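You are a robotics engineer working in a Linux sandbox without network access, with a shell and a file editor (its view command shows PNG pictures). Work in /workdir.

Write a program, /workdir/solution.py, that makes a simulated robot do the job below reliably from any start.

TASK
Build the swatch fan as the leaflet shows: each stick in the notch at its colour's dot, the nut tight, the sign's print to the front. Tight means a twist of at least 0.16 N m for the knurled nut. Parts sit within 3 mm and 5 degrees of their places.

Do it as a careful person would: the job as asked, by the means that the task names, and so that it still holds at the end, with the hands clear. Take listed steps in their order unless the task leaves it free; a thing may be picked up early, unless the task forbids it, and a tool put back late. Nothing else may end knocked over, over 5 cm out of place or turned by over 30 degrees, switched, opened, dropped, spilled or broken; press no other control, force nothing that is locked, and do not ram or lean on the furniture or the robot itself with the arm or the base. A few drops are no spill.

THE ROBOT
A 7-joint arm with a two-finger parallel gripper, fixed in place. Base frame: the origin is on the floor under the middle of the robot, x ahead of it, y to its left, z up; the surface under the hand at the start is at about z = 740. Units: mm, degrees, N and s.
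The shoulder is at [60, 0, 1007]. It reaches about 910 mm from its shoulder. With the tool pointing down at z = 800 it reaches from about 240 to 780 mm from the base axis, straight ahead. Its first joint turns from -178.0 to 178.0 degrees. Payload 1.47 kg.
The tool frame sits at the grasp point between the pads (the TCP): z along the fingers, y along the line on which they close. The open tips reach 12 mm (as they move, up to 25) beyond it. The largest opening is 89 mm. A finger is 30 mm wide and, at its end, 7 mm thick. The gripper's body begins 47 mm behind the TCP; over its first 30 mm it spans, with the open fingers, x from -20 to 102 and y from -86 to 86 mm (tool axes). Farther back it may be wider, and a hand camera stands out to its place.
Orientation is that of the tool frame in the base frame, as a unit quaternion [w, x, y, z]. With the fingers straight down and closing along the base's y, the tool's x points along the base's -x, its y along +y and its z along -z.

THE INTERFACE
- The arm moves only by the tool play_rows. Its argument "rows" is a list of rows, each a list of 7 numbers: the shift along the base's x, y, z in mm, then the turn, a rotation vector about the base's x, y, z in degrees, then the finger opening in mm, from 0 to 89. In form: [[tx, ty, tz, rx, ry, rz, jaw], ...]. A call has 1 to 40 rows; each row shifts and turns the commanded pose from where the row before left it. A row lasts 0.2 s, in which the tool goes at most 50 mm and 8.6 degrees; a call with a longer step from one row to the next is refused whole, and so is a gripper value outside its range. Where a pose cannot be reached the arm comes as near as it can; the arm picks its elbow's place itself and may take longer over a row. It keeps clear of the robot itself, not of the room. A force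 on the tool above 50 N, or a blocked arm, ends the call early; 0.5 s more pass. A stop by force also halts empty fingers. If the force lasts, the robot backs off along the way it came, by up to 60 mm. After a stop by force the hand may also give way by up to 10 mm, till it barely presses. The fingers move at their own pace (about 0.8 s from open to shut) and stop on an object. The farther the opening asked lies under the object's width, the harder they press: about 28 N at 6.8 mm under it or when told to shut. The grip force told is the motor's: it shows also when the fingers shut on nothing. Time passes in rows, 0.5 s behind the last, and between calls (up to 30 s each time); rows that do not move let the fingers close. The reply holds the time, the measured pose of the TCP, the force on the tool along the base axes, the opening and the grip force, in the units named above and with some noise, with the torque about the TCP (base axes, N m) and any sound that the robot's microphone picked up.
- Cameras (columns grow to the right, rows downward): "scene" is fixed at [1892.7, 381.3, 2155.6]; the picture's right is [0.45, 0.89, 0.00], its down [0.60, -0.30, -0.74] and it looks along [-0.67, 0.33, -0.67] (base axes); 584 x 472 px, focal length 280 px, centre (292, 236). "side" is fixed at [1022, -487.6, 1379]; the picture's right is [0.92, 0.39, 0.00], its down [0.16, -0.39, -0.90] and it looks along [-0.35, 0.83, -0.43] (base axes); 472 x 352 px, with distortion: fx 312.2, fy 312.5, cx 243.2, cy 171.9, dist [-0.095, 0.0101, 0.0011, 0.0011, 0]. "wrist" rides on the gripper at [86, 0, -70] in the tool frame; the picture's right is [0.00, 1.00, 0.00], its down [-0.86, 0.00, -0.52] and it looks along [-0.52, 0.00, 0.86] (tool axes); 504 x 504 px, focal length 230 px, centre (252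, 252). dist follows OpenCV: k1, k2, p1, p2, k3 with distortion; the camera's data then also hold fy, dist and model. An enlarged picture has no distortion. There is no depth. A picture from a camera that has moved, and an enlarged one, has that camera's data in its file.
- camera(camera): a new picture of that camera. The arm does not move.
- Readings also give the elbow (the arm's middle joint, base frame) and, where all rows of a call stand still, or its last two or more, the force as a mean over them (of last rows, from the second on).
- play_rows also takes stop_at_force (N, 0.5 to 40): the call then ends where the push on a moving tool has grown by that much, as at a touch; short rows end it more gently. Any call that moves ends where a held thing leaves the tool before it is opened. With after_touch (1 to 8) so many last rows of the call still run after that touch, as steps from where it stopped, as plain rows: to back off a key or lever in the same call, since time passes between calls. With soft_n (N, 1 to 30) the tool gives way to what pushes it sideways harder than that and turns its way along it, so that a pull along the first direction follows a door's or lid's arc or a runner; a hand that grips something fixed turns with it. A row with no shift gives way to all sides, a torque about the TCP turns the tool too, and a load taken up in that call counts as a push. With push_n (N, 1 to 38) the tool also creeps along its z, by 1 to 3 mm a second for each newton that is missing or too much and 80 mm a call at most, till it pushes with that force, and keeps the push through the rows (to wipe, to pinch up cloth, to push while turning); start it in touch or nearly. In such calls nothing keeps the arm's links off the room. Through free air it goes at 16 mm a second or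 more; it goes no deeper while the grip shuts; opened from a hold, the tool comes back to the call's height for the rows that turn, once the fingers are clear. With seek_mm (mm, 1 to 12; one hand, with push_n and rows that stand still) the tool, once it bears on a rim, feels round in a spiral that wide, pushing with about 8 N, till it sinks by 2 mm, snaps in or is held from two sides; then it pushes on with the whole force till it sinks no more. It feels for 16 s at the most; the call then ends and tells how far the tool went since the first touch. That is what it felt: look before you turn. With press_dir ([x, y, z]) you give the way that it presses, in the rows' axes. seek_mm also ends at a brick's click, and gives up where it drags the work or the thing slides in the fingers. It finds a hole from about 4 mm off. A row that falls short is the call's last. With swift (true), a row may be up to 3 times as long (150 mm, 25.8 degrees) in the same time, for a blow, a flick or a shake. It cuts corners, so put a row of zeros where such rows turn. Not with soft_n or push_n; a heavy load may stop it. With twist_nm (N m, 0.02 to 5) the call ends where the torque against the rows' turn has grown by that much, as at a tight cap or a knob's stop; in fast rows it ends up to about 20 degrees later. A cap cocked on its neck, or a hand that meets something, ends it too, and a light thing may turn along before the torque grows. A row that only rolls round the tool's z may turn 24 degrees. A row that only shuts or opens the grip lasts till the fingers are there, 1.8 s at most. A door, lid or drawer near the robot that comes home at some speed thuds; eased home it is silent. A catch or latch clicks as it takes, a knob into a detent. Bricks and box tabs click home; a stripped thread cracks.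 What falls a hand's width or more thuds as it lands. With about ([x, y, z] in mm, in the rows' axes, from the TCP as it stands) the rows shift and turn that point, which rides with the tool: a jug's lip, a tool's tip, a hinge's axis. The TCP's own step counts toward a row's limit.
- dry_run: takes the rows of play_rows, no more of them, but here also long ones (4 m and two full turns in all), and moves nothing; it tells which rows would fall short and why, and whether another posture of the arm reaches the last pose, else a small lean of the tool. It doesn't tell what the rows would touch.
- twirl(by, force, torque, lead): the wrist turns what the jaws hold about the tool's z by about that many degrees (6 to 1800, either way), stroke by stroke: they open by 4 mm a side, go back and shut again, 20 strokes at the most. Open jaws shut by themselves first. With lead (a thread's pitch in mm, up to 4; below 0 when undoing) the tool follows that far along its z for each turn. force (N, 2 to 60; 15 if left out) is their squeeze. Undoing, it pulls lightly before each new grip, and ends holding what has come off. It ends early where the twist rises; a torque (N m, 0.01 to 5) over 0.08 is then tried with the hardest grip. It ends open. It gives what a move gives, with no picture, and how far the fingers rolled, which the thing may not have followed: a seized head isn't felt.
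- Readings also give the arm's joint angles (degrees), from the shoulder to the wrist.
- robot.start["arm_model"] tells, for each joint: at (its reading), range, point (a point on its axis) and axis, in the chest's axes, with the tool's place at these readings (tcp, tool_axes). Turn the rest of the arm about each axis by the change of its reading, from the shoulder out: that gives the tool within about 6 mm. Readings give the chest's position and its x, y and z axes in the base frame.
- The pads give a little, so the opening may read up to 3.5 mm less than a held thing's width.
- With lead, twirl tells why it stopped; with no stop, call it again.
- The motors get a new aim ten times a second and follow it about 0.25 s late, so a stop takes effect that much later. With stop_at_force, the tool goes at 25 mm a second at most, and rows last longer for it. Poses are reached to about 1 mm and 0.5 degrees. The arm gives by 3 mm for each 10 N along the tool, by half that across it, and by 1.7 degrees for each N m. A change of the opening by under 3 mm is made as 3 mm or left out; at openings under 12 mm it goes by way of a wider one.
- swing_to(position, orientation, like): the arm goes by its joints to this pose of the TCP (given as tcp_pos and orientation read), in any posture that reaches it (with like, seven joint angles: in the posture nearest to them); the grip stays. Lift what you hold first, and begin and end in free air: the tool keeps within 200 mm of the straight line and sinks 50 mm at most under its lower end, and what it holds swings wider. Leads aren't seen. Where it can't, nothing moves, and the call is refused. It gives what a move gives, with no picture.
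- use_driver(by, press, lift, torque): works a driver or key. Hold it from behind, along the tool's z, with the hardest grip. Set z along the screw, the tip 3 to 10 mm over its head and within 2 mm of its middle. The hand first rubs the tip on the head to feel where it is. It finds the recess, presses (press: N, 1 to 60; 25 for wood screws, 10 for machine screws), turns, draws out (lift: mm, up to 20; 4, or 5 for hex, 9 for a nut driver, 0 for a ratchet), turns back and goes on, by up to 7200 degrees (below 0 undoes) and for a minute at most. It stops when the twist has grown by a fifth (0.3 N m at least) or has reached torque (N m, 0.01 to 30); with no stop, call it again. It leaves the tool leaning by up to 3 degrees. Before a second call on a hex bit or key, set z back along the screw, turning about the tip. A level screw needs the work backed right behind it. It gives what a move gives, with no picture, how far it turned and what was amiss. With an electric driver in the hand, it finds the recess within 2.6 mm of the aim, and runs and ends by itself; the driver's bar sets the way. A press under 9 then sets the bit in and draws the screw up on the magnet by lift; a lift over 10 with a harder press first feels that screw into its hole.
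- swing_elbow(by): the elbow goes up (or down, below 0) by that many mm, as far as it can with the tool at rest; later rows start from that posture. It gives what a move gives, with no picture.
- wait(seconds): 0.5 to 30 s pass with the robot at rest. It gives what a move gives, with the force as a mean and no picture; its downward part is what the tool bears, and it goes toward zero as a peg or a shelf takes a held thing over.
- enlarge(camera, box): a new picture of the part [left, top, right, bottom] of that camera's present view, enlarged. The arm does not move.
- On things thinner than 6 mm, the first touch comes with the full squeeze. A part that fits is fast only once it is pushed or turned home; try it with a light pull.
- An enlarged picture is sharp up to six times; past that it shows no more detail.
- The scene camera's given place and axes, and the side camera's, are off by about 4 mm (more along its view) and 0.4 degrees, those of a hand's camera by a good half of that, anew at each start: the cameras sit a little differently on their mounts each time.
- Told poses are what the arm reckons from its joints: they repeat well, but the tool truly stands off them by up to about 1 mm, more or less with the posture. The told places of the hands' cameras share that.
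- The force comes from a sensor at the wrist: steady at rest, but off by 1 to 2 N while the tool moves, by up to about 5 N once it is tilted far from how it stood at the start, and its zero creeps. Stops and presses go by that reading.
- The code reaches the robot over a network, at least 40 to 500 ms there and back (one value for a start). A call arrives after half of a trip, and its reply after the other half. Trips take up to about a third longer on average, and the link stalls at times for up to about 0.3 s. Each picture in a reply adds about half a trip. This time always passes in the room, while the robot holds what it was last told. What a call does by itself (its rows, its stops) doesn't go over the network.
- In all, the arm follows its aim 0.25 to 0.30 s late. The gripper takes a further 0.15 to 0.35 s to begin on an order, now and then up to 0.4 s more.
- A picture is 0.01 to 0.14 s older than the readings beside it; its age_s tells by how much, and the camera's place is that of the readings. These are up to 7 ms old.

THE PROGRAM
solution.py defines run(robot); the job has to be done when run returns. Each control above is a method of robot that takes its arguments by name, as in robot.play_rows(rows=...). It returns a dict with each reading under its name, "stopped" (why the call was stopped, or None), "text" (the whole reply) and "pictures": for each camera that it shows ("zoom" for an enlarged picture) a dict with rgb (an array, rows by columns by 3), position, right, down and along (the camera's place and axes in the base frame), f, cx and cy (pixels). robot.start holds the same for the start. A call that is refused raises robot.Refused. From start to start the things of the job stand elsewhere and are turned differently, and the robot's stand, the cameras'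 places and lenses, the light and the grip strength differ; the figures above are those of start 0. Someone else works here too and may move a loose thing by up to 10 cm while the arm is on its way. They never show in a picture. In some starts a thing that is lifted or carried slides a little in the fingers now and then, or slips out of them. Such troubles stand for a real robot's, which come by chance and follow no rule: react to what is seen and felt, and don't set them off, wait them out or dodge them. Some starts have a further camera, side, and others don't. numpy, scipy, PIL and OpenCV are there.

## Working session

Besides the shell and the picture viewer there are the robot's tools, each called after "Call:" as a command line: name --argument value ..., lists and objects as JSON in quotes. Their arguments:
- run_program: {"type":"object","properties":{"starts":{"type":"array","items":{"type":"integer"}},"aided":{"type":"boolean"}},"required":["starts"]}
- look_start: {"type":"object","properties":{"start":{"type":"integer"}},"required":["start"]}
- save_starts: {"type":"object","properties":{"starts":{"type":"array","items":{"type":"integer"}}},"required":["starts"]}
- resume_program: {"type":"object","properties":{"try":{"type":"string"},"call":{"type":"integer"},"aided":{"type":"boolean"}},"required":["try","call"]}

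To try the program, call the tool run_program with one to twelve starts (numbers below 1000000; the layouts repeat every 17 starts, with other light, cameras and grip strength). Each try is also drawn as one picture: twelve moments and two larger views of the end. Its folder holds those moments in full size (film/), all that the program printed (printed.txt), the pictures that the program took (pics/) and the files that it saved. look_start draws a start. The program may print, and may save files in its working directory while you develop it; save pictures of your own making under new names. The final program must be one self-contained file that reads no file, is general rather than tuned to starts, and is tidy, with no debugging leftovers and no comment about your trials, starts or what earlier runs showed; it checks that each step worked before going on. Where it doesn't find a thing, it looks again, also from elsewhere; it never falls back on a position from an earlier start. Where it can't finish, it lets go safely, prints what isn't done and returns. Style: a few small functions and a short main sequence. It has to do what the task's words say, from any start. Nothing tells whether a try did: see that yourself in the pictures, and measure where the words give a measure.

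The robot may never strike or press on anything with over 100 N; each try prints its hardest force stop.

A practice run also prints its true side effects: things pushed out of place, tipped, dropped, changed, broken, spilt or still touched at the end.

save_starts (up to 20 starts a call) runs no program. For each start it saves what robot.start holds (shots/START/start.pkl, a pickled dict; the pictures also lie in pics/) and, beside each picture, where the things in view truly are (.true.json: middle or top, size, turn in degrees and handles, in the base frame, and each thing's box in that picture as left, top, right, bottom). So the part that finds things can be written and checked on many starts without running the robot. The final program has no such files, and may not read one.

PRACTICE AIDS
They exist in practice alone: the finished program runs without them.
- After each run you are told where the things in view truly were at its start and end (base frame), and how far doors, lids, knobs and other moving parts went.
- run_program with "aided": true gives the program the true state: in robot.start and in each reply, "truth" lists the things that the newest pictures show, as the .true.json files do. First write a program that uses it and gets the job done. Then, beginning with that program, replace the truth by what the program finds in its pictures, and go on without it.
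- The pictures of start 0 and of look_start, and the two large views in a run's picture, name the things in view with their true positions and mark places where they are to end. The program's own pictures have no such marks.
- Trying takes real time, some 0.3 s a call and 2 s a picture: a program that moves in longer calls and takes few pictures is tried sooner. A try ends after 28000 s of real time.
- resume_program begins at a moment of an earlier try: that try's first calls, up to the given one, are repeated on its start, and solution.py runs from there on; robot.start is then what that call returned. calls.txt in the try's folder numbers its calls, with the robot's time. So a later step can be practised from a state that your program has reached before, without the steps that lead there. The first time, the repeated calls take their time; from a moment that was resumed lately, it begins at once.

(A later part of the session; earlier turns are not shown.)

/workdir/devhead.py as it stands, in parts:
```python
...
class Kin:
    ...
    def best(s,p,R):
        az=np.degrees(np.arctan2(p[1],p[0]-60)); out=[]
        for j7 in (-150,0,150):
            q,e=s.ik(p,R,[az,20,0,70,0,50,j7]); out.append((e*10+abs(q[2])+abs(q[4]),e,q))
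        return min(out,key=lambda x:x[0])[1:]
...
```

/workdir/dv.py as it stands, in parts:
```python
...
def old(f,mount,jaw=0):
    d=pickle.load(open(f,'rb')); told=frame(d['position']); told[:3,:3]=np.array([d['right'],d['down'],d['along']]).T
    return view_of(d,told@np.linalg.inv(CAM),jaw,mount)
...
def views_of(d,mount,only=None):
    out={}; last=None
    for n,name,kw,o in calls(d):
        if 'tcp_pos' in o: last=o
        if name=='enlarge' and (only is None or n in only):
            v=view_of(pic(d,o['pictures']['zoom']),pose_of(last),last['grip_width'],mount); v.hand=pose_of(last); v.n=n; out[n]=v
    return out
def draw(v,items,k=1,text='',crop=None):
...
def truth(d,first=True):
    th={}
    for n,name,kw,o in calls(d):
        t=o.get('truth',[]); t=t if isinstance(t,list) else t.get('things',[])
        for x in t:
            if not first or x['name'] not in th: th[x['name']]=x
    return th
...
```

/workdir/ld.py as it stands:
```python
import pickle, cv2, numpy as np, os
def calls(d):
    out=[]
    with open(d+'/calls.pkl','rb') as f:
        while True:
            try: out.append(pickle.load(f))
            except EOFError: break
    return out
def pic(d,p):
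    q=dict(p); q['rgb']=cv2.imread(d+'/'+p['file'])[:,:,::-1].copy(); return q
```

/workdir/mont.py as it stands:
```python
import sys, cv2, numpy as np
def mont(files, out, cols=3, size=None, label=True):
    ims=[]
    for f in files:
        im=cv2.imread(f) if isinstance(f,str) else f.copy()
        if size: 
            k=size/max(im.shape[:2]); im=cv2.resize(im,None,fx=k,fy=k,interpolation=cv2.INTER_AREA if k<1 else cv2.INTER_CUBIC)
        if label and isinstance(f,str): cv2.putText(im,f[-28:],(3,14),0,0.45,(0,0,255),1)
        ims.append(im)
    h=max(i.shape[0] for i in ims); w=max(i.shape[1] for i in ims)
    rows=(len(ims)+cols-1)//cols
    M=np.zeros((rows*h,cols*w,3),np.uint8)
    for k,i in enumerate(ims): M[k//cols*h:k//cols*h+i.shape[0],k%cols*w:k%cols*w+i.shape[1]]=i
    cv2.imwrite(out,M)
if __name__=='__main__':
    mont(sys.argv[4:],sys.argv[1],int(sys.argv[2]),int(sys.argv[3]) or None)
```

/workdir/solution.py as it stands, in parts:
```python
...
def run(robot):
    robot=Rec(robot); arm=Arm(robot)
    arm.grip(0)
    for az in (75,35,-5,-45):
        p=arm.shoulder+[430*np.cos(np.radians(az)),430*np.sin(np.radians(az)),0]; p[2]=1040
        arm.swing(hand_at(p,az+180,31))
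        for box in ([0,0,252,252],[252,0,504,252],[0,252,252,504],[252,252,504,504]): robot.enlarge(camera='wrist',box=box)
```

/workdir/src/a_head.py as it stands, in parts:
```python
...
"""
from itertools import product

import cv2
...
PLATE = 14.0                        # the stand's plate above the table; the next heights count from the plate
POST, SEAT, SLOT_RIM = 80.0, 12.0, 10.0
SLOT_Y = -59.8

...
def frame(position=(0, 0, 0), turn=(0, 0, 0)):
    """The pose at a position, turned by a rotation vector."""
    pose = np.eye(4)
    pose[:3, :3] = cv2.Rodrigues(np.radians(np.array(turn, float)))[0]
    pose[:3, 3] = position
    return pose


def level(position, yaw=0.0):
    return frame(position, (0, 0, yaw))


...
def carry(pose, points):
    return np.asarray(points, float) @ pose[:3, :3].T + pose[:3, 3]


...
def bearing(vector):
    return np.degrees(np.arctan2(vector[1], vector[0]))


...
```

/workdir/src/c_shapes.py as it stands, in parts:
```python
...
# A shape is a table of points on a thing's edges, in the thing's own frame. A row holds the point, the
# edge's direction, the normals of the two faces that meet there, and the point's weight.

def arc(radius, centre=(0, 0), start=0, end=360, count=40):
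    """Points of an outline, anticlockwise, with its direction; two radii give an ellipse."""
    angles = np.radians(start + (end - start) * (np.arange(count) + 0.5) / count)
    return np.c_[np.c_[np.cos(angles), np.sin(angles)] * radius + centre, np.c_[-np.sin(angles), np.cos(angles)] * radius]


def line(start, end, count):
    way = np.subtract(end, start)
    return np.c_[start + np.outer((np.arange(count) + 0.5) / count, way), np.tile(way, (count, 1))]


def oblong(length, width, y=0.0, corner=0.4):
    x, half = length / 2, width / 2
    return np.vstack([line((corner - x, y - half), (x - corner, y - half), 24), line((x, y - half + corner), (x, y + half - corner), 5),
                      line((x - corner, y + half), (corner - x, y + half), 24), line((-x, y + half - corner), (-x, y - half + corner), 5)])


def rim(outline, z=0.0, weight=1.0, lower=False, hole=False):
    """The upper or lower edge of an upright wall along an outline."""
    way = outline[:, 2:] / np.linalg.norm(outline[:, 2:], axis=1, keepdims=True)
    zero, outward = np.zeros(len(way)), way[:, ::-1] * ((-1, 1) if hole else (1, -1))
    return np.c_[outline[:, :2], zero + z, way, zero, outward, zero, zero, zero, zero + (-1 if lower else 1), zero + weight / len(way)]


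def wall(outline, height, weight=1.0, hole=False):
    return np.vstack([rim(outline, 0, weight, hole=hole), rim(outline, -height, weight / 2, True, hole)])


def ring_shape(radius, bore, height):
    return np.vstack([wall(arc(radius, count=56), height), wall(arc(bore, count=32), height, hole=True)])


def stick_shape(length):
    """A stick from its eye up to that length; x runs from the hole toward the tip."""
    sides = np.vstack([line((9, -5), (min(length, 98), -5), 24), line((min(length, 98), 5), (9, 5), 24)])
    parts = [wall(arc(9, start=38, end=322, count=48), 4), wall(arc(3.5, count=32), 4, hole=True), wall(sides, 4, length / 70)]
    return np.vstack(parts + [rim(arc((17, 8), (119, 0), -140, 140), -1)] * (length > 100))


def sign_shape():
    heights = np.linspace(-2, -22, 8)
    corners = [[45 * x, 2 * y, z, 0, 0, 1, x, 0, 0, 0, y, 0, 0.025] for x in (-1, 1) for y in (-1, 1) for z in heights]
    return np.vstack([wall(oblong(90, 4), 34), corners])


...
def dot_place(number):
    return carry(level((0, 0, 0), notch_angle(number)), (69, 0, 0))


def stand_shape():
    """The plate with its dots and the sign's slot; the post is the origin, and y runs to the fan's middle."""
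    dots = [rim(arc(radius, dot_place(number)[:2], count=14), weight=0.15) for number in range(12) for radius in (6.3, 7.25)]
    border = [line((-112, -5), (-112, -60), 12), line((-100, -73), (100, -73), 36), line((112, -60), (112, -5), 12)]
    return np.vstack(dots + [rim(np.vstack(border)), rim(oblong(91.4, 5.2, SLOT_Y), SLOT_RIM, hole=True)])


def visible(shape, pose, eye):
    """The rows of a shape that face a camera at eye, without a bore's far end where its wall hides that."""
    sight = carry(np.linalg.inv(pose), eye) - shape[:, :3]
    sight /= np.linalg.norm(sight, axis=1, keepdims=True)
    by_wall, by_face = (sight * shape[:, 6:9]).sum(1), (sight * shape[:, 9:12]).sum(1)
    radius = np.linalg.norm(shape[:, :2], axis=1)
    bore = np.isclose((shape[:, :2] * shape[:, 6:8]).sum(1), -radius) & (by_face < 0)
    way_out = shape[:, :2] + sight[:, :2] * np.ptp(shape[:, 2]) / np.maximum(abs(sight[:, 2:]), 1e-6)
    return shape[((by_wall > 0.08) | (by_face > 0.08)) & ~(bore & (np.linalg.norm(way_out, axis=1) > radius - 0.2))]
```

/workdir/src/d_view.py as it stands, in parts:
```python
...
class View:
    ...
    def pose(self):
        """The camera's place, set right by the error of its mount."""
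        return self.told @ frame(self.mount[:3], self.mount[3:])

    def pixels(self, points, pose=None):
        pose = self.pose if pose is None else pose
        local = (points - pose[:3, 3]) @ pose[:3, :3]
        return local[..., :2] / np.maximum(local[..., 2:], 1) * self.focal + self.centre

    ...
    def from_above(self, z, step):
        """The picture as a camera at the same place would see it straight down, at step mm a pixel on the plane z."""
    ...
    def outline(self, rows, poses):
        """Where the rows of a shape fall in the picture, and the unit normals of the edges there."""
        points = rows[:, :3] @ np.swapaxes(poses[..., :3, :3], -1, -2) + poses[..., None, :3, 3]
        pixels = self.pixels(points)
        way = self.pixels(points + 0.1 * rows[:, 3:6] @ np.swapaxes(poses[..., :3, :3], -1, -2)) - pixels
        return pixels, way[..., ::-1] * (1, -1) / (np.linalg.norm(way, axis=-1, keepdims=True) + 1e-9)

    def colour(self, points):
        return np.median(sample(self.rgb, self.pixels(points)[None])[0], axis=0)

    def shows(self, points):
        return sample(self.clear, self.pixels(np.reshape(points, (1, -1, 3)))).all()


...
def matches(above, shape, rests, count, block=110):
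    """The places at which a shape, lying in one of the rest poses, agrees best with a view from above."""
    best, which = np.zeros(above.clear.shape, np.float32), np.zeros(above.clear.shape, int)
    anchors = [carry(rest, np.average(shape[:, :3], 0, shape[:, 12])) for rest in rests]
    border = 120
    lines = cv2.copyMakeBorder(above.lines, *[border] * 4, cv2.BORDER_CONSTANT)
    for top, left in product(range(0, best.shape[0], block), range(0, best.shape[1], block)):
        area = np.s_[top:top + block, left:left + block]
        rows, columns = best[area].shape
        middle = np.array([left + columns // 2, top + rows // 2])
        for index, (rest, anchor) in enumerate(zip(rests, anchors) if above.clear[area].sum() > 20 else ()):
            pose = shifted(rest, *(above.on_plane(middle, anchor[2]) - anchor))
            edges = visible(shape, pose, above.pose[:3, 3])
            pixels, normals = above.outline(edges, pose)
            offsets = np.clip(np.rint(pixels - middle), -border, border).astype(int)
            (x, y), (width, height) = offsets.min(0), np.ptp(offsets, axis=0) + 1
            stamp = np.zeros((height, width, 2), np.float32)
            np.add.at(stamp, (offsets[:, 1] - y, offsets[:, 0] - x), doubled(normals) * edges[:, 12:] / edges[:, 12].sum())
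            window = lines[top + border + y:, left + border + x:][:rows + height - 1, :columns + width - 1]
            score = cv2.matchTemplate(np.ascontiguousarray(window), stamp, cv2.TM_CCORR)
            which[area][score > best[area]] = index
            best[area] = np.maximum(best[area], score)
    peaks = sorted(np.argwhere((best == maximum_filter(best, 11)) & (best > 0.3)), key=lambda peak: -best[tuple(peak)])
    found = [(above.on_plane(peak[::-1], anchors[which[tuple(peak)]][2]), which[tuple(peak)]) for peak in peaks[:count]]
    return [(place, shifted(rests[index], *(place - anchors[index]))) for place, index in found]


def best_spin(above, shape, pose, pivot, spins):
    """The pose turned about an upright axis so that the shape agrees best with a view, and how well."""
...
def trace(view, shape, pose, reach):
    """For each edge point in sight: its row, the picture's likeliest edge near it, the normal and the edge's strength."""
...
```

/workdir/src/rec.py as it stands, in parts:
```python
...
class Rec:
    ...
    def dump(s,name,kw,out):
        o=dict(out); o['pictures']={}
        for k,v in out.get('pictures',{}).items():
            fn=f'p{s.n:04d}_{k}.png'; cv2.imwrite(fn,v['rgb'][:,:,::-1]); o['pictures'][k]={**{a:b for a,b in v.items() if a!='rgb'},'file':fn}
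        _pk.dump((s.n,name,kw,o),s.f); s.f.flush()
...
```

View /workdir/v/a.png

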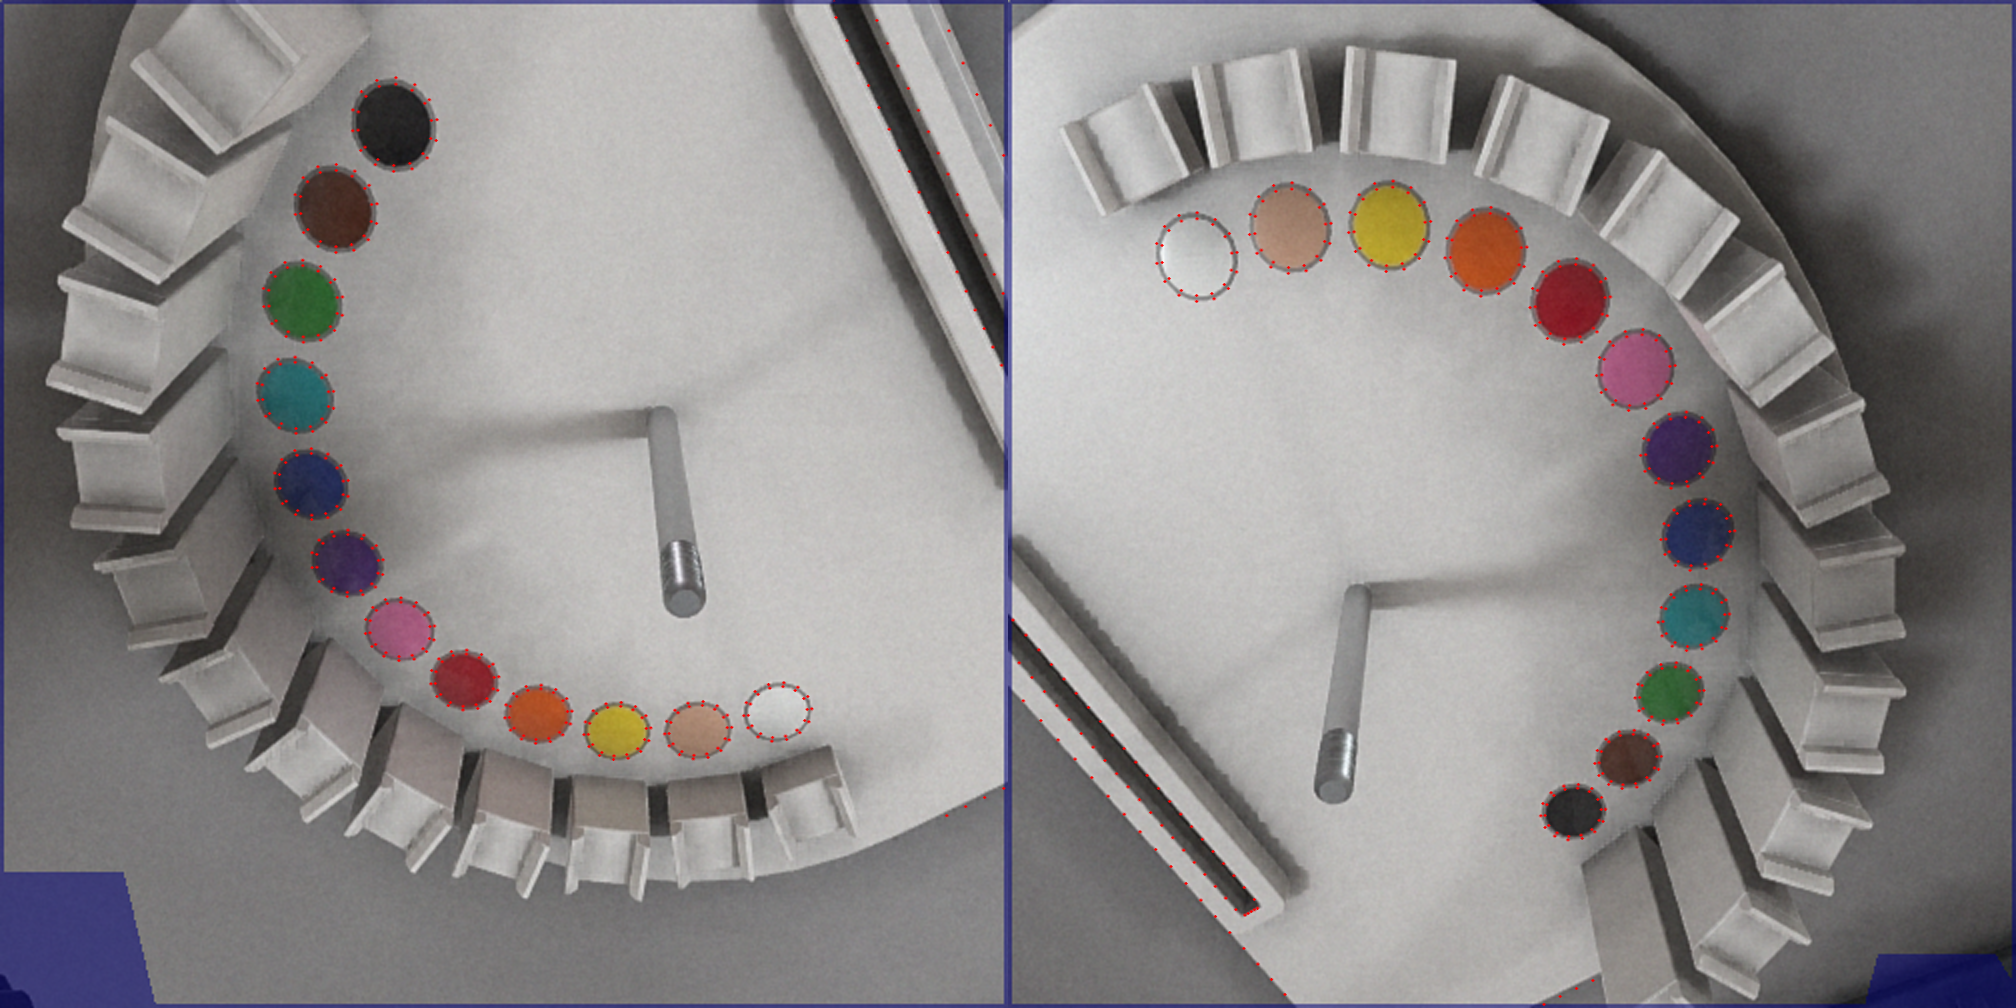

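```bash
cd /workdir && cat >> dv.py <<'E'
def offsets(v,shape,pose,reach):
    e,spots,n,st=trace(v,shape,pose,reach)
    p0=v.pixels(carry(pose,e[:,:3])); p1=v.pixels(carry(pose,e[:,:3]+0.1*e[:,6:9]))
    gain=((p1-p0)*n).sum(1)*10
    return e,((spots-p0)*n).sum(1)/gain,st
E
cat > t3.py <<'E'
from dv import *
mount=np.array([1.8,-1.16,0.72,0.03,-0.15,-0.12]); p=level((434.24,23.57,754),-87.33)
dots=stand_shape()[:336]
names=[f'{k}{a}' for k in ('cz',) for a in (20,60,120,180,240,300,340)]+[f'slot{k}' for k in range(4)]+[f'notch{k}' for k in range(4)]+[f'c{a}' for a in (20,120,240)]
vs=[old(f'runs/006_start4/{n}.pkl',mount,89) for n in names]
p,s=fit(vs[:7],dots,p,(5,5,0,0,0,3),1,(3,3,3,.3,.3,.3)); print(p[:3,3],bearing(p[:3,0]),s,mount)
parts={'dot6.3':np.vstack([rim(arc(6.3,dot_place(k)[:2],count=14)) for k in range(12)]),'dot7.25':np.vstack([rim(arc(7.25,dot_place(k)[:2],count=14)) for k in range(12)]),
'L':rim(line((-110,-5),(-110,-58),20)),'R':rim(line((110,-58),(110,-5),20)),'F':rim(line((-95,-73),(95,-73),30))}
o=oblong(91.4,5.2,SLOT_Y); 
for n,sl in (('sF',slice(0,24)),('sR',slice(24,29)),('sB',slice(29,53)),('sL',slice(53,58))): parts[n]=rim(o[sl],10,hole=True)
o=oblong(99.4,16,SLOT_Y,4)
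for n,sl in (('rF',slice(0,24)),('rR',slice(24,29)),('rB',slice(29,53)),('rL',slice(53,58))): parts[n]=rim(o[sl],10)
print(' '*8,' '.join(f'{k:>7}' for k in parts))
for n,v in zip(names,vs):
    row=[]
    for k,sh in parts.items():
        e,d,st=offsets(v,sh,p,0.5 if 'dot' in k else 1.2); ok=st>0.4
        row.append(f'{np.median(d[ok]):7.2f}' if ok.sum()>3 else '      -')
    print(f'{n:8}',' '.join(row),carry(np.linalg.inv(p),v.pose[:3,3]).round(0))
E
python3 t3.py
```

```text
[434.26  23.65 754.  ] -87.3395669810596 0.6168754874174703 [ 1.91 -1.02  0.42  0.04 -0.16 -0.14]
          dot6.3 dot7.25       L       R       F      sF      sR      sB      sL      rF      rR      rB      rL
cz20        0.56   -0.15       -       -       -   -0.19       -    0.15    0.10    0.13       -   -0.21   -0.15 [ 25. -66. 245.]
cz60        0.59   -0.12    0.91       -    0.57   -0.32       -    0.11       -   -0.16       -   -0.30       - [ 72. -32. 245.]
cz120       0.26   -0.11    1.16       -    0.29   -0.61       -    0.15    0.06    0.22       -   -0.64   -0.43 [ 77.  54. 245.]
cz180       0.18   -0.06    1.11    1.41    0.14   -0.16   -0.30   -0.04    0.05   -0.10    0.09   -0.19   -0.70 [  6. 101. 245.]
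cz240       0.34   -0.15       -    1.07    0.31   -0.18   -0.18   -0.04       -   -0.05    0.05   -0.16       - [-71.  63. 245.]
cz300       0.56   -0.19       -    1.18       -   -0.30       -    0.12    0.15    0.02       -   -0.32       - [-76. -22. 245.]
cz340       0.56   -0.20       -       -       -   -0.01   -0.13    0.15       -    0.00       -   -0.13       - [-34. -62. 245.]
slot0          -       -       -       -    0.36    0.19   -0.35   -0.27    0.11   -0.37    0.23    0.76   -0.24 [  2. -43. 168.]
slot1          -       -       -       -   -0.22    0.03   -0.57   -0.39    0.22   -0.35    0.26    0.17   -0.64 [  9. 101. 167.]
slot2          -       -       -       -    0.65   -0.26   -0.41   -0.00       -   -0.07    0.74   -0.05       - [144. -51. 168.]
slot3          -       -       -       -    0.34   -0.06       -   -0.15   -0.18   -0.33       -   -0.16    0.22 [-143.  -35.  168.]
notch0      0.11   -0.01       -       -       -       -       -       -       -       -       -       -       - [  0.  96. 175.]
notch1      0.12   -0.03       -       -       -       -       -       -       -       -       -       -       - [  6. 217. 175.]
notch2      0.03   -0.18       -       -       -       -       -       -       -       -       -       -       - [120.  89. 175.]
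notch3      0.09   -0.03       -       -       -       -       -       -       -       -       -       -       - [-123.  103.  175.]
c20         0.27   -0.67    1.10    1.55    0.85   -0.04    0.05    0.42    0.19    0.00    0.06   -0.21   -0.27 [ 25. -66. 245.]
c120        0.33   -0.60    1.31       -    0.28   -0.24   -0.17    0.24    0.16    0.32   -0.02   -0.44    0.08 [ 77.  54. 245.]
c240        0.32   -0.59    1.04    1.30    0.43   -0.08   -0.22    0.20   -0.03    0.16    0.06   -0.16   -0.18 [-71.  63. 245.]
```

```bash
cd /workdir && python3 - <<'E'
p='/workdir/src/c_shapes.py'; s=open(p).read()
s=s.replace('''    return np.vstack([wall(arc(radius, count=56), height), wall(arc(bore, count=32), height, hole=True)])
''','''    flanks = np.vstack([rim(arc(radius, count=56), -height * share, height / 8) for share in (0.2, 0.4, 0.6, 0.8)])
    flanks[:, 3:6], flanks[:, 9:12] = (0, 0, 1), flanks[:, 6:9]
    return np.vstack([wall(arc(radius, count=56), height), wall(arc(bore, count=32), height, hole=True), flanks])
''')
s=s.replace('(6.3, 7.25)','(6.45, 7.2)').replace('''[line((-112, -5), (-112, -60), 12), line((-100, -73), (100, -73), 36), line((112, -60), (112, -5), 12)]''','''[line((-111.2, -5), (-111.2, -60), 12), line((-100, -73.3), (100, -73.3), 36), line((111.2, -60), (111.2, -5), 12)]''')
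s=s.replace('''    return shape[((by_wall > 0.08) | (by_face > 0.08)) & ~(bore''','''    facing = np.where(by_wall == by_face, abs(by_wall) < 0.05, np.maximum(by_wall, by_face) > 0.08)
    return shape[facing & ~(bore''')
s=s.replace("# edge's direction, the normals of the two faces that meet there, and the point's weight.","# edge's direction, the normals of the two faces that meet there, and the point's weight. A point with\n# twice the same normal lies on a round flank, and counts only where the sight grazes that.")
s=s.replace('rim(np.vstack(border))','rim(np.vstack(border), weight=0.6)').replace('oblong(91.4, 5.2','oblong(91.5, 5.3')
open(p,'w').write(s)
p='/workdir/src/a_head.py'; s=open(p).read()
s=s.replace('SLOT_Y = -59.8','SLOT_Y = -59.9').replace('from itertools import product\n','from collections import namedtuple\nfrom itertools import product\n')
open(p,'w').write(s)
E
cat > src/e_kinds.py <<'E'
# ------------------------------------------------------------------ things
# shape: all its edges; mark: those that are looked for first; top: the likely height of its origin above the
# table; size: how far it reaches from its middle; width and height: what the fingers take; bite: how far
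# below its top their tips go.

Kind = namedtuple("Kind", "name shape mark top middle size width height bite")


def ring_kind(name, radius, bore, height, top, bite):
    shape = ring_shape(radius, bore, height)
    return Kind(name, shape, shape, top, (0, 0, -height / 2), radius + 4, 2 * radius, height, bite)


COLLAR = ring_kind("collar", 11, 3.5, 12, top=16, bite=7)
DISC = ring_kind("cover disc", 18, 3.5, 5, top=21, bite=6)
WASHER = ring_kind("washer", 9, 3.4, 1.8, top=21, bite=4)
NUT = ring_kind("nut", 12.9, 3.2, 14, top=21, bite=10)
STICK = Kind("stick", stick_shape(136), rim(np.vstack([arc(9), arc(3.5)])), 21, (63, 0, 0), 78, 10, 4, 5.5)
SIGN = Kind("sign", sign_shape(), sign_shape(), 42, (0, 0, -15), 55, 4, 34, 15)
STAND = Kind("stand", stand_shape(), rim(arc(7, dot_place(5)[:2])), PLATE, (0, 0, 0), 125, 0, 0, 0)


def find(view, kind, table, step=1.0, on_side=False):
    """What in a view may be a thing of that kind: the shares of its edges that are there, and the poses."""
    above = view.from_above(table + kind.top, step)
    rests = [level((0, 0, table + kind.top), yaw) for yaw in (range(0, 180, 5) if kind is SIGN else (0,))]
    if on_side:
        rests = [level((0, 0, table + kind.width / 2 + 2), yaw) @ frame(turn=(0, 90, 0)) for yaw in range(0, 360, 15)]
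    slack, found = (8, 4, 4, 8, 0, 8) if on_side else (4, 4, 10, 1, 1, 4), []
    for place, pose in matches(above, kind.mark, rests, 25 if kind in (STICK, STAND) else 4):
        if kind in (STICK, STAND):
            pose, score = best_spin(above, kind.shape, pose, place, np.arange(0, 360, 1.0))
            if score < 0.3:
                continue
        found.append(fit([view], kind.shape, pose, slack)[::-1])
    return found


E
sed -i 's/^Kind = namedtuple("Kind", "name shape mark top middle size width height bite")/Kind = namedtuple("Kind", "name shape mark top middle size width height bite")/' src/e_kinds.py
cat > t4.py <<'E'
from dv import *
kinds={'stand':(STAND,'stand'),'collar':(COLLAR,'collar'),'disc':(DISC,'disc'),'washer':(WASHER,'washer'),'nut':(NUT,'nut'),'sign':(SIGN,'sign'),'side':(COLLAR,'collar')}
for s in sys.argv[2:]:
    d=f'runs/009_start{s}'; vs=views_of(d,np.zeros(6)); th=truth(d)
    for kn in sys.argv[1].split(','):
        kind,tn=kinds[kn]; t0=time.time(); res=[]
        for n,v in vs.items():
            res+=[(sc,p,n) for sc,p in find(v,kind,740,on_side=kn=='side')]
        tr=[t['centre'] for k,t in th.items() if tn in k]
        res.sort(key=lambda r:-r[0])
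        def tag(p):
            c=carry(p,kind.middle); near=min(th.values(),key=lambda t:np.linalg.norm(c[:2]-t['centre'][:2])); dd=np.linalg.norm(c[:2]-near['centre'][:2])
            return (near['name'].split()[-1] if dd<25 else f'({c[0]:.0f},{c[1]:.0f})')+f'/z{p[2,3]:.0f}'
        print(s,kn,f'{time.time()-t0:.0f}s',' '.join(f'{sc:.2f}:{tag(p)}' for sc,p,n in res[:6]))
E
python3 t4.py stand,collar,disc,washer,nut,sign,side 0 3
```

```text
0 stand 8s 0.83:stand/z754 0.80:stand/z753 0.57:stand/z752 0.53:stand/z753 0.52:stand/z753 0.52:stand/z751
0 collar 1s 0.91:collar/z759 0.90:collar/z756 0.48:(196,566)/z755 0.43:(522,386)/z766 0.42:(502,395)/z752 0.42:(450,-206)/z754
0 disc 1s 0.99:disc/z763 0.90:disc/z762 0.46:nut/z761 0.45:(661,543)/z761 0.41:(761,10)/z761 0.40:(673,536)/z762
0 washer 1s 0.94:(287,469)/z766 0.94:(256,501)/z763 0.93:(318,438)/z766 0.89:(225,532)/z764 0.87:(728,36)/z763 0.86:(193,563)/z764
0 nut 1s 0.90:nut/z761 0.86:nut/z761 0.58:(571,318)/z768 0.55:(659,92)/z759 0.55:(499,394)/z758 0.53:collar/z761
0 sign 22s 0.90:sign/z779 0.63:stick/z784 0.61:sign/z783 0.60:sign/z785 0.56:stick/z780 0.55:(458,217)/z781
0 side 13s 0.85:stick/z750 0.78:stick/z755 0.75:(573,327)/z752 0.74:(444,235)/z752 0.74:stick/z751 0.73:(-110,783)/z753
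3 stand 8s 0.84:stand/z756 0.70:stand/z752 0.69:stand/z755 0.68:stand/z753 0.67:stand/z755 0.65:stand/z755
3 collar 1s 0.88:(219,482)/z710 0.54:collar/z751 0.54:(682,588)/z756 0.49:(605,545)/z756 0.45:(696,12)/z756 0.44:(243,449)/z754
3 disc 1s 0.91:disc/z763 0.68:disc/z765 0.56:(280,415)/z760 0.47:(922,-117)/z760 0.46:(597,551)/z761 0.45:(680,585)/z760
3 washer 1s 0.98:(280,415)/z761 0.97:washer/z764 0.94:(150,539)/z764 0.93:(630,82)/z764 0.93:(182,508)/z767 0.93:(246,447)/z765
3 nut 1s 0.91:(512,121)/z762 0.90:(512,119)/z763 0.90:(513,119)/z762 0.84:(516,118)/z760 0.52:(495,266)/z761 0.51:(632,83)/z759
3 sign 24s 0.77:sign/z792 0.53:stick/z781 0.50:(592,17)/z781 0.48:sign/z782 0.48:(527,86)/z785 0.48:(399,651)/z776
3 side 12s 0.79:(486,290)/z756 0.75:stick/z753 0.75:stick/z753 0.74:(525,317)/z753 0.74:(740,-273)/z755 0.73:(712,-263)/z753
```

```bash
cd /workdir && cat > t5.py <<'E'
from dv import *
d='runs/009_start3'; vs=views_of(d,np.zeros(6)); c=np.array([52,557,750.]); ims=[]
for n,v in vs.items():
    if v.shows(c):
        ims.append(draw(v,[],4,str(n),(c,40)))
        r=[(s,p) for s,p in find(v,COLLAR,740,on_side=True)]
        for s,p in r: ims.append(draw(v,[(COLLAR.shape,p)],4,f'{s:.2f}',(p[:3,3],40)))
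mont(ims,'v/a.png',5,None,False)
E
python3 t5.py
```

```text
(no output)
```

View /workdir/v/a.png

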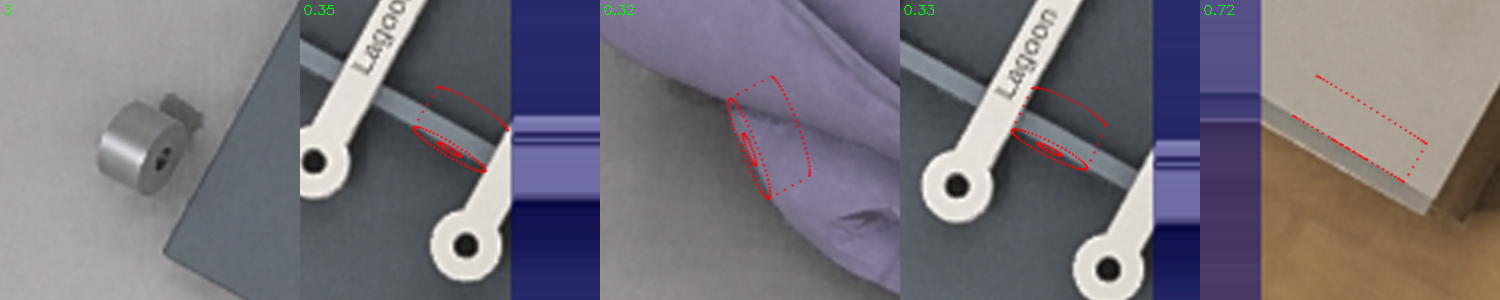

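```bash
cd /workdir && python3 - <<'E'
p='/workdir/src/d_view.py'; s=open(p).read()
s=s.replace('''            edges = visible(shape, pose, above.pose[:3, 3])
            pixels, normals = above.outline(edges, pose)
''','''            sight = above.told[:3, 3] - pose[:3, 3]
            if sight @ pose[:3, 2] < 0.25 * np.linalg.norm(sight):
                continue
            edges = visible(shape, pose, above.told[:3, 3])
            pixels, normals = above.outline(edges, pose)
''')
s=s.replace('''        return self.told @ frame(self.mount[:3], self.mount[3:])
''','''        return self.told @ frame(self.mount[:3], self.mount[3:]) if self.mount.any() else self.told
''')
open(p,'w').write(s)
E
python3 t5.py; python3 t4.py side 3 0; python3 - <<'E'
from dv import *
import cProfile,pstats
vs=views_of('runs/009_start3',np.zeros(6),[3])
cProfile.run('find(vs[3],SIGN,740)','/tmp/p'); pstats.Stats('/tmp/p').sort_stats('tottime').print_stats(5)
E
```

```text
3 side 5s 0.88:collar/z752 0.66:(671,40)/z753 0.64:(205,485)/z754 0.60:(741,-273)/z753 0.60:(783,-247)/z754 0.59:(933,-98)/z753
0 side 4s 0.71:collar/z754 0.63:(253,512)/z753 0.63:(701,57)/z752 0.55:(892,-289)/z753 0.54:(220,545)/z752 0.52:stick/z753
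Sat Jan  2 07:00:11 2027    /tmp/p

         144337 function calls in 1.777 seconds

   Ordered by: internal time
   List reduced from 211 to 5 due to restriction <5>

   ncalls  tottime  percall  cumtime  percall filename:lineno(function)
      684    1.464    0.002    1.464    0.002 {matchTemplate}
        1    0.042    0.042    1.721    1.721 /workdir/src/d_view.py:95(matches)
    13044    0.039    0.000    0.039    0.000 {method 'reduce' of 'numpy.ufunc' objects}
      708    0.033    0.000    0.105    0.000 /workdir/src/c_shapes.py:68(visible)
     1553    0.022    0.000    0.026    0.000 /workdir/src/d_view.py:21(pixels)
```

View /workdir/v/a.png

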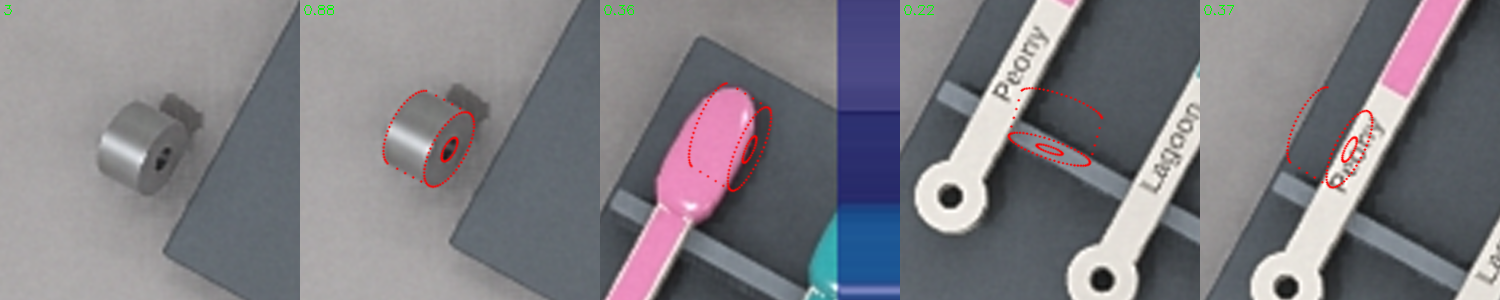

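```bash
cd /workdir && cat > t6.py <<'E'
from dv import *
data=[]; dots=[]
for s in (0,1,2,3,5,9,10,12,13,15):
    d=f'runs/009_start{s}'; vs=views_of(d,np.zeros(6)); th=truth(d); t0=time.time(); best={}; false=[]
    for n,v in vs.items():
        for sc,p in find(v,STICK,740):
            c=carry(p,(63.5,0,0)); near=min((k for k in th if 'stick' in k),key=lambda k:np.linalg.norm(c[:2]-th[k]['centre'][:2])); dd=np.linalg.norm(c[:2]-th[near]['centre'][:2])
            if dd<10 and abs((bearing(p[:3,0])-th[near]['yaw']-90+180)%360-180)<5:
                name=near.split()[0]; best[name]=max(best.get(name,0),sc)
                band=carry(p,[(x,y,0) for x in range(62,98,3) for y in(-1.5,1.5)]); white=carry(p,[(x,y,0) for x in range(5,22,2) for y in (-2,2)])
                if v.shows(band) and v.shows(white) and sc>0.5: data.append((s,name,v.colour(band),v.colour(white),p[2,3]))
            else: false.append(round(sc,2))
    sc,p,v=max(((sc,p,v) for v in vs.values() for sc,p in find(v,STAND,740)),key=lambda r:r[0])
    for k in range(12):
        pl=dot_place(k); pts=carry(p,[pl+(x,y,0) for x in(-3,0,3) for y in (-3,0,3)]); w=carry(p,[pl*r for r in (.78,.8,.82,.84)])
        if v.shows(pts): dots.append((s,k,v.colour(pts),v.colour(w)))
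    print(s,f'{time.time()-t0:.0f}s',len(best),'min',min(best.values()).round(2),min(best,key=best.get),'false',sorted(false)[::-1][:4],'stand',sc.round(2))
pickle.dump((data,dots),open('colours.pkl','wb'))
names='white beige yellow orange red pink purple blue teal green brown black'.split()
for k,nm in enumerate(names):
    r=np.array([c/w for s,n,c,w,z in data if n==nm]); q=np.array([c/w for s,n,c,w in dots if n==k])
    print(nm,len(r),np.median(r,0),r.min(0),r.max(0),'| dot',np.median(q,0),q.min(0),q.max(0))
E
python3 t6.py
```

```text
0 12s 12 min 0.67 teal false [np.float64(0.55), np.float64(0.54), np.float64(0.52), np.float64(0.51)] stand 0.83
1 11s 12 min 0.45 purple false [np.float64(0.48), np.float64(0.47), np.float64(0.46), np.float64(0.46)] stand 0.68
2 10s 11 min 0.74 purple false [np.float64(0.62), np.float64(0.56), np.float64(0.54), np.float64(0.51)] stand 0.85
3 12s 12 min 0.63 purple false [np.float64(0.61), np.float64(0.58), np.float64(0.57), np.float64(0.56)] stand 0.84
5 10s 12 min 0.62 blue false [np.float64(0.59), np.float64(0.49), np.float64(0.48), np.float64(0.48)] stand 0.72
9 13s 12 min 0.7 blue false [np.float64(0.65), np.float64(0.58), np.float64(0.56), np.float64(0.53)] stand 0.68
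10 12s 12 min 0.58 pink false [np.float64(0.55), np.float64(0.51), np.float64(0.5), np.float64(0.48)] stand 0.58
12 11s 11 min 0.66 teal false [np.float64(0.56), np.float64(0.54), np.float64(0.54), np.float64(0.52)] stand 0.8
13 13s 11 min 0.67 blue false [np.float64(0.57), np.float64(0.56), np.float64(0.56), np.float64(0.55)] stand 0.86
15 13s 12 min 0.43 orange false [np.float64(0.48), np.float64(0.46), np.float64(0.46), np.float64(0.46)] stand 0.84
white 15 [1.01 1.02 1.03] [0.96 0.97 1.  ] [1.18 1.2  1.23] | dot [1.01 1.02 1.02] [0.94 0.94 0.95] [1.02 1.03 1.04]
beige 10 [0.95 0.79 0.7 ] [0.92 0.76 0.65] [1.05 0.88 0.77] | dot [0.89 0.73 0.63] [0.82 0.67 0.57] [0.92 0.76 0.65]
yellow 17 [1.   0.91 0.28] [0.94 0.84 0.24] [1.06 1.   0.63] | dot [0.97 0.87 0.28] [0.77 0.66 0.26] [1.   0.9  0.58]
orange 10 [1.   0.48 0.21] [0.84 0.38 0.18] [1.29 0.62 0.25] | dot [0.96 0.47 0.24] [0.84 0.4  0.2 ] [1.   0.8  0.29]
red 16 [0.81 0.2  0.26] [0.76 0.15 0.22] [0.89 0.35 0.38] | dot [0.75 0.25 0.25] [0.69 0.19 0.21] [0.9  0.41 0.3 ]
pink 9 [1.   0.61 0.84] [1.   0.58 0.82] [1.07 0.64 0.9 ] | dot [0.99 0.57 0.78] [0.74 0.23 0.27] [1.03 0.59 0.82]
purple 7 [0.51 0.32 0.78] [0.41 0.28 0.59] [0.65 0.4  1.04] | dot [0.49 0.33 0.7 ] [0.43 0.27 0.62] [1.03 0.6  0.82]
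blue 15 [0.24 0.36 0.81] [0.22 0.34 0.79] [0.43 0.51 0.92] | dot [0.29 0.38 0.76] [0.25 0.34 0.7 ] [0.49 0.41 0.8 ]
teal 9 [0.24 0.76 0.8 ] [0.2  0.59 0.63] [0.26 0.82 0.89] | dot [0.29 0.69 0.74] [0.23 0.41 0.56] [0.81 0.84 0.85]
green 16 [0.31 0.66 0.33] [0.28 0.6  0.31] [0.37 0.72 0.37] | dot [0.32 0.62 0.35] [0.24 0.44 0.24] [1.04 1.03 1.02]
brown 10 [0.47 0.3  0.24] [0.38 0.24 0.2 ] [0.56 0.34 0.29] | dot [0.45 0.34 0.3 ] [0.33 0.24 0.22] [1.03 1.06 1.08]
black 15 [0.22 0.22 0.23] [0.18 0.18 0.19] [0.29 0.28 0.29] | dot [0.27 0.26 0.27] [0.21 0.21 0.22] [0.48 0.33 0.3 ]
```

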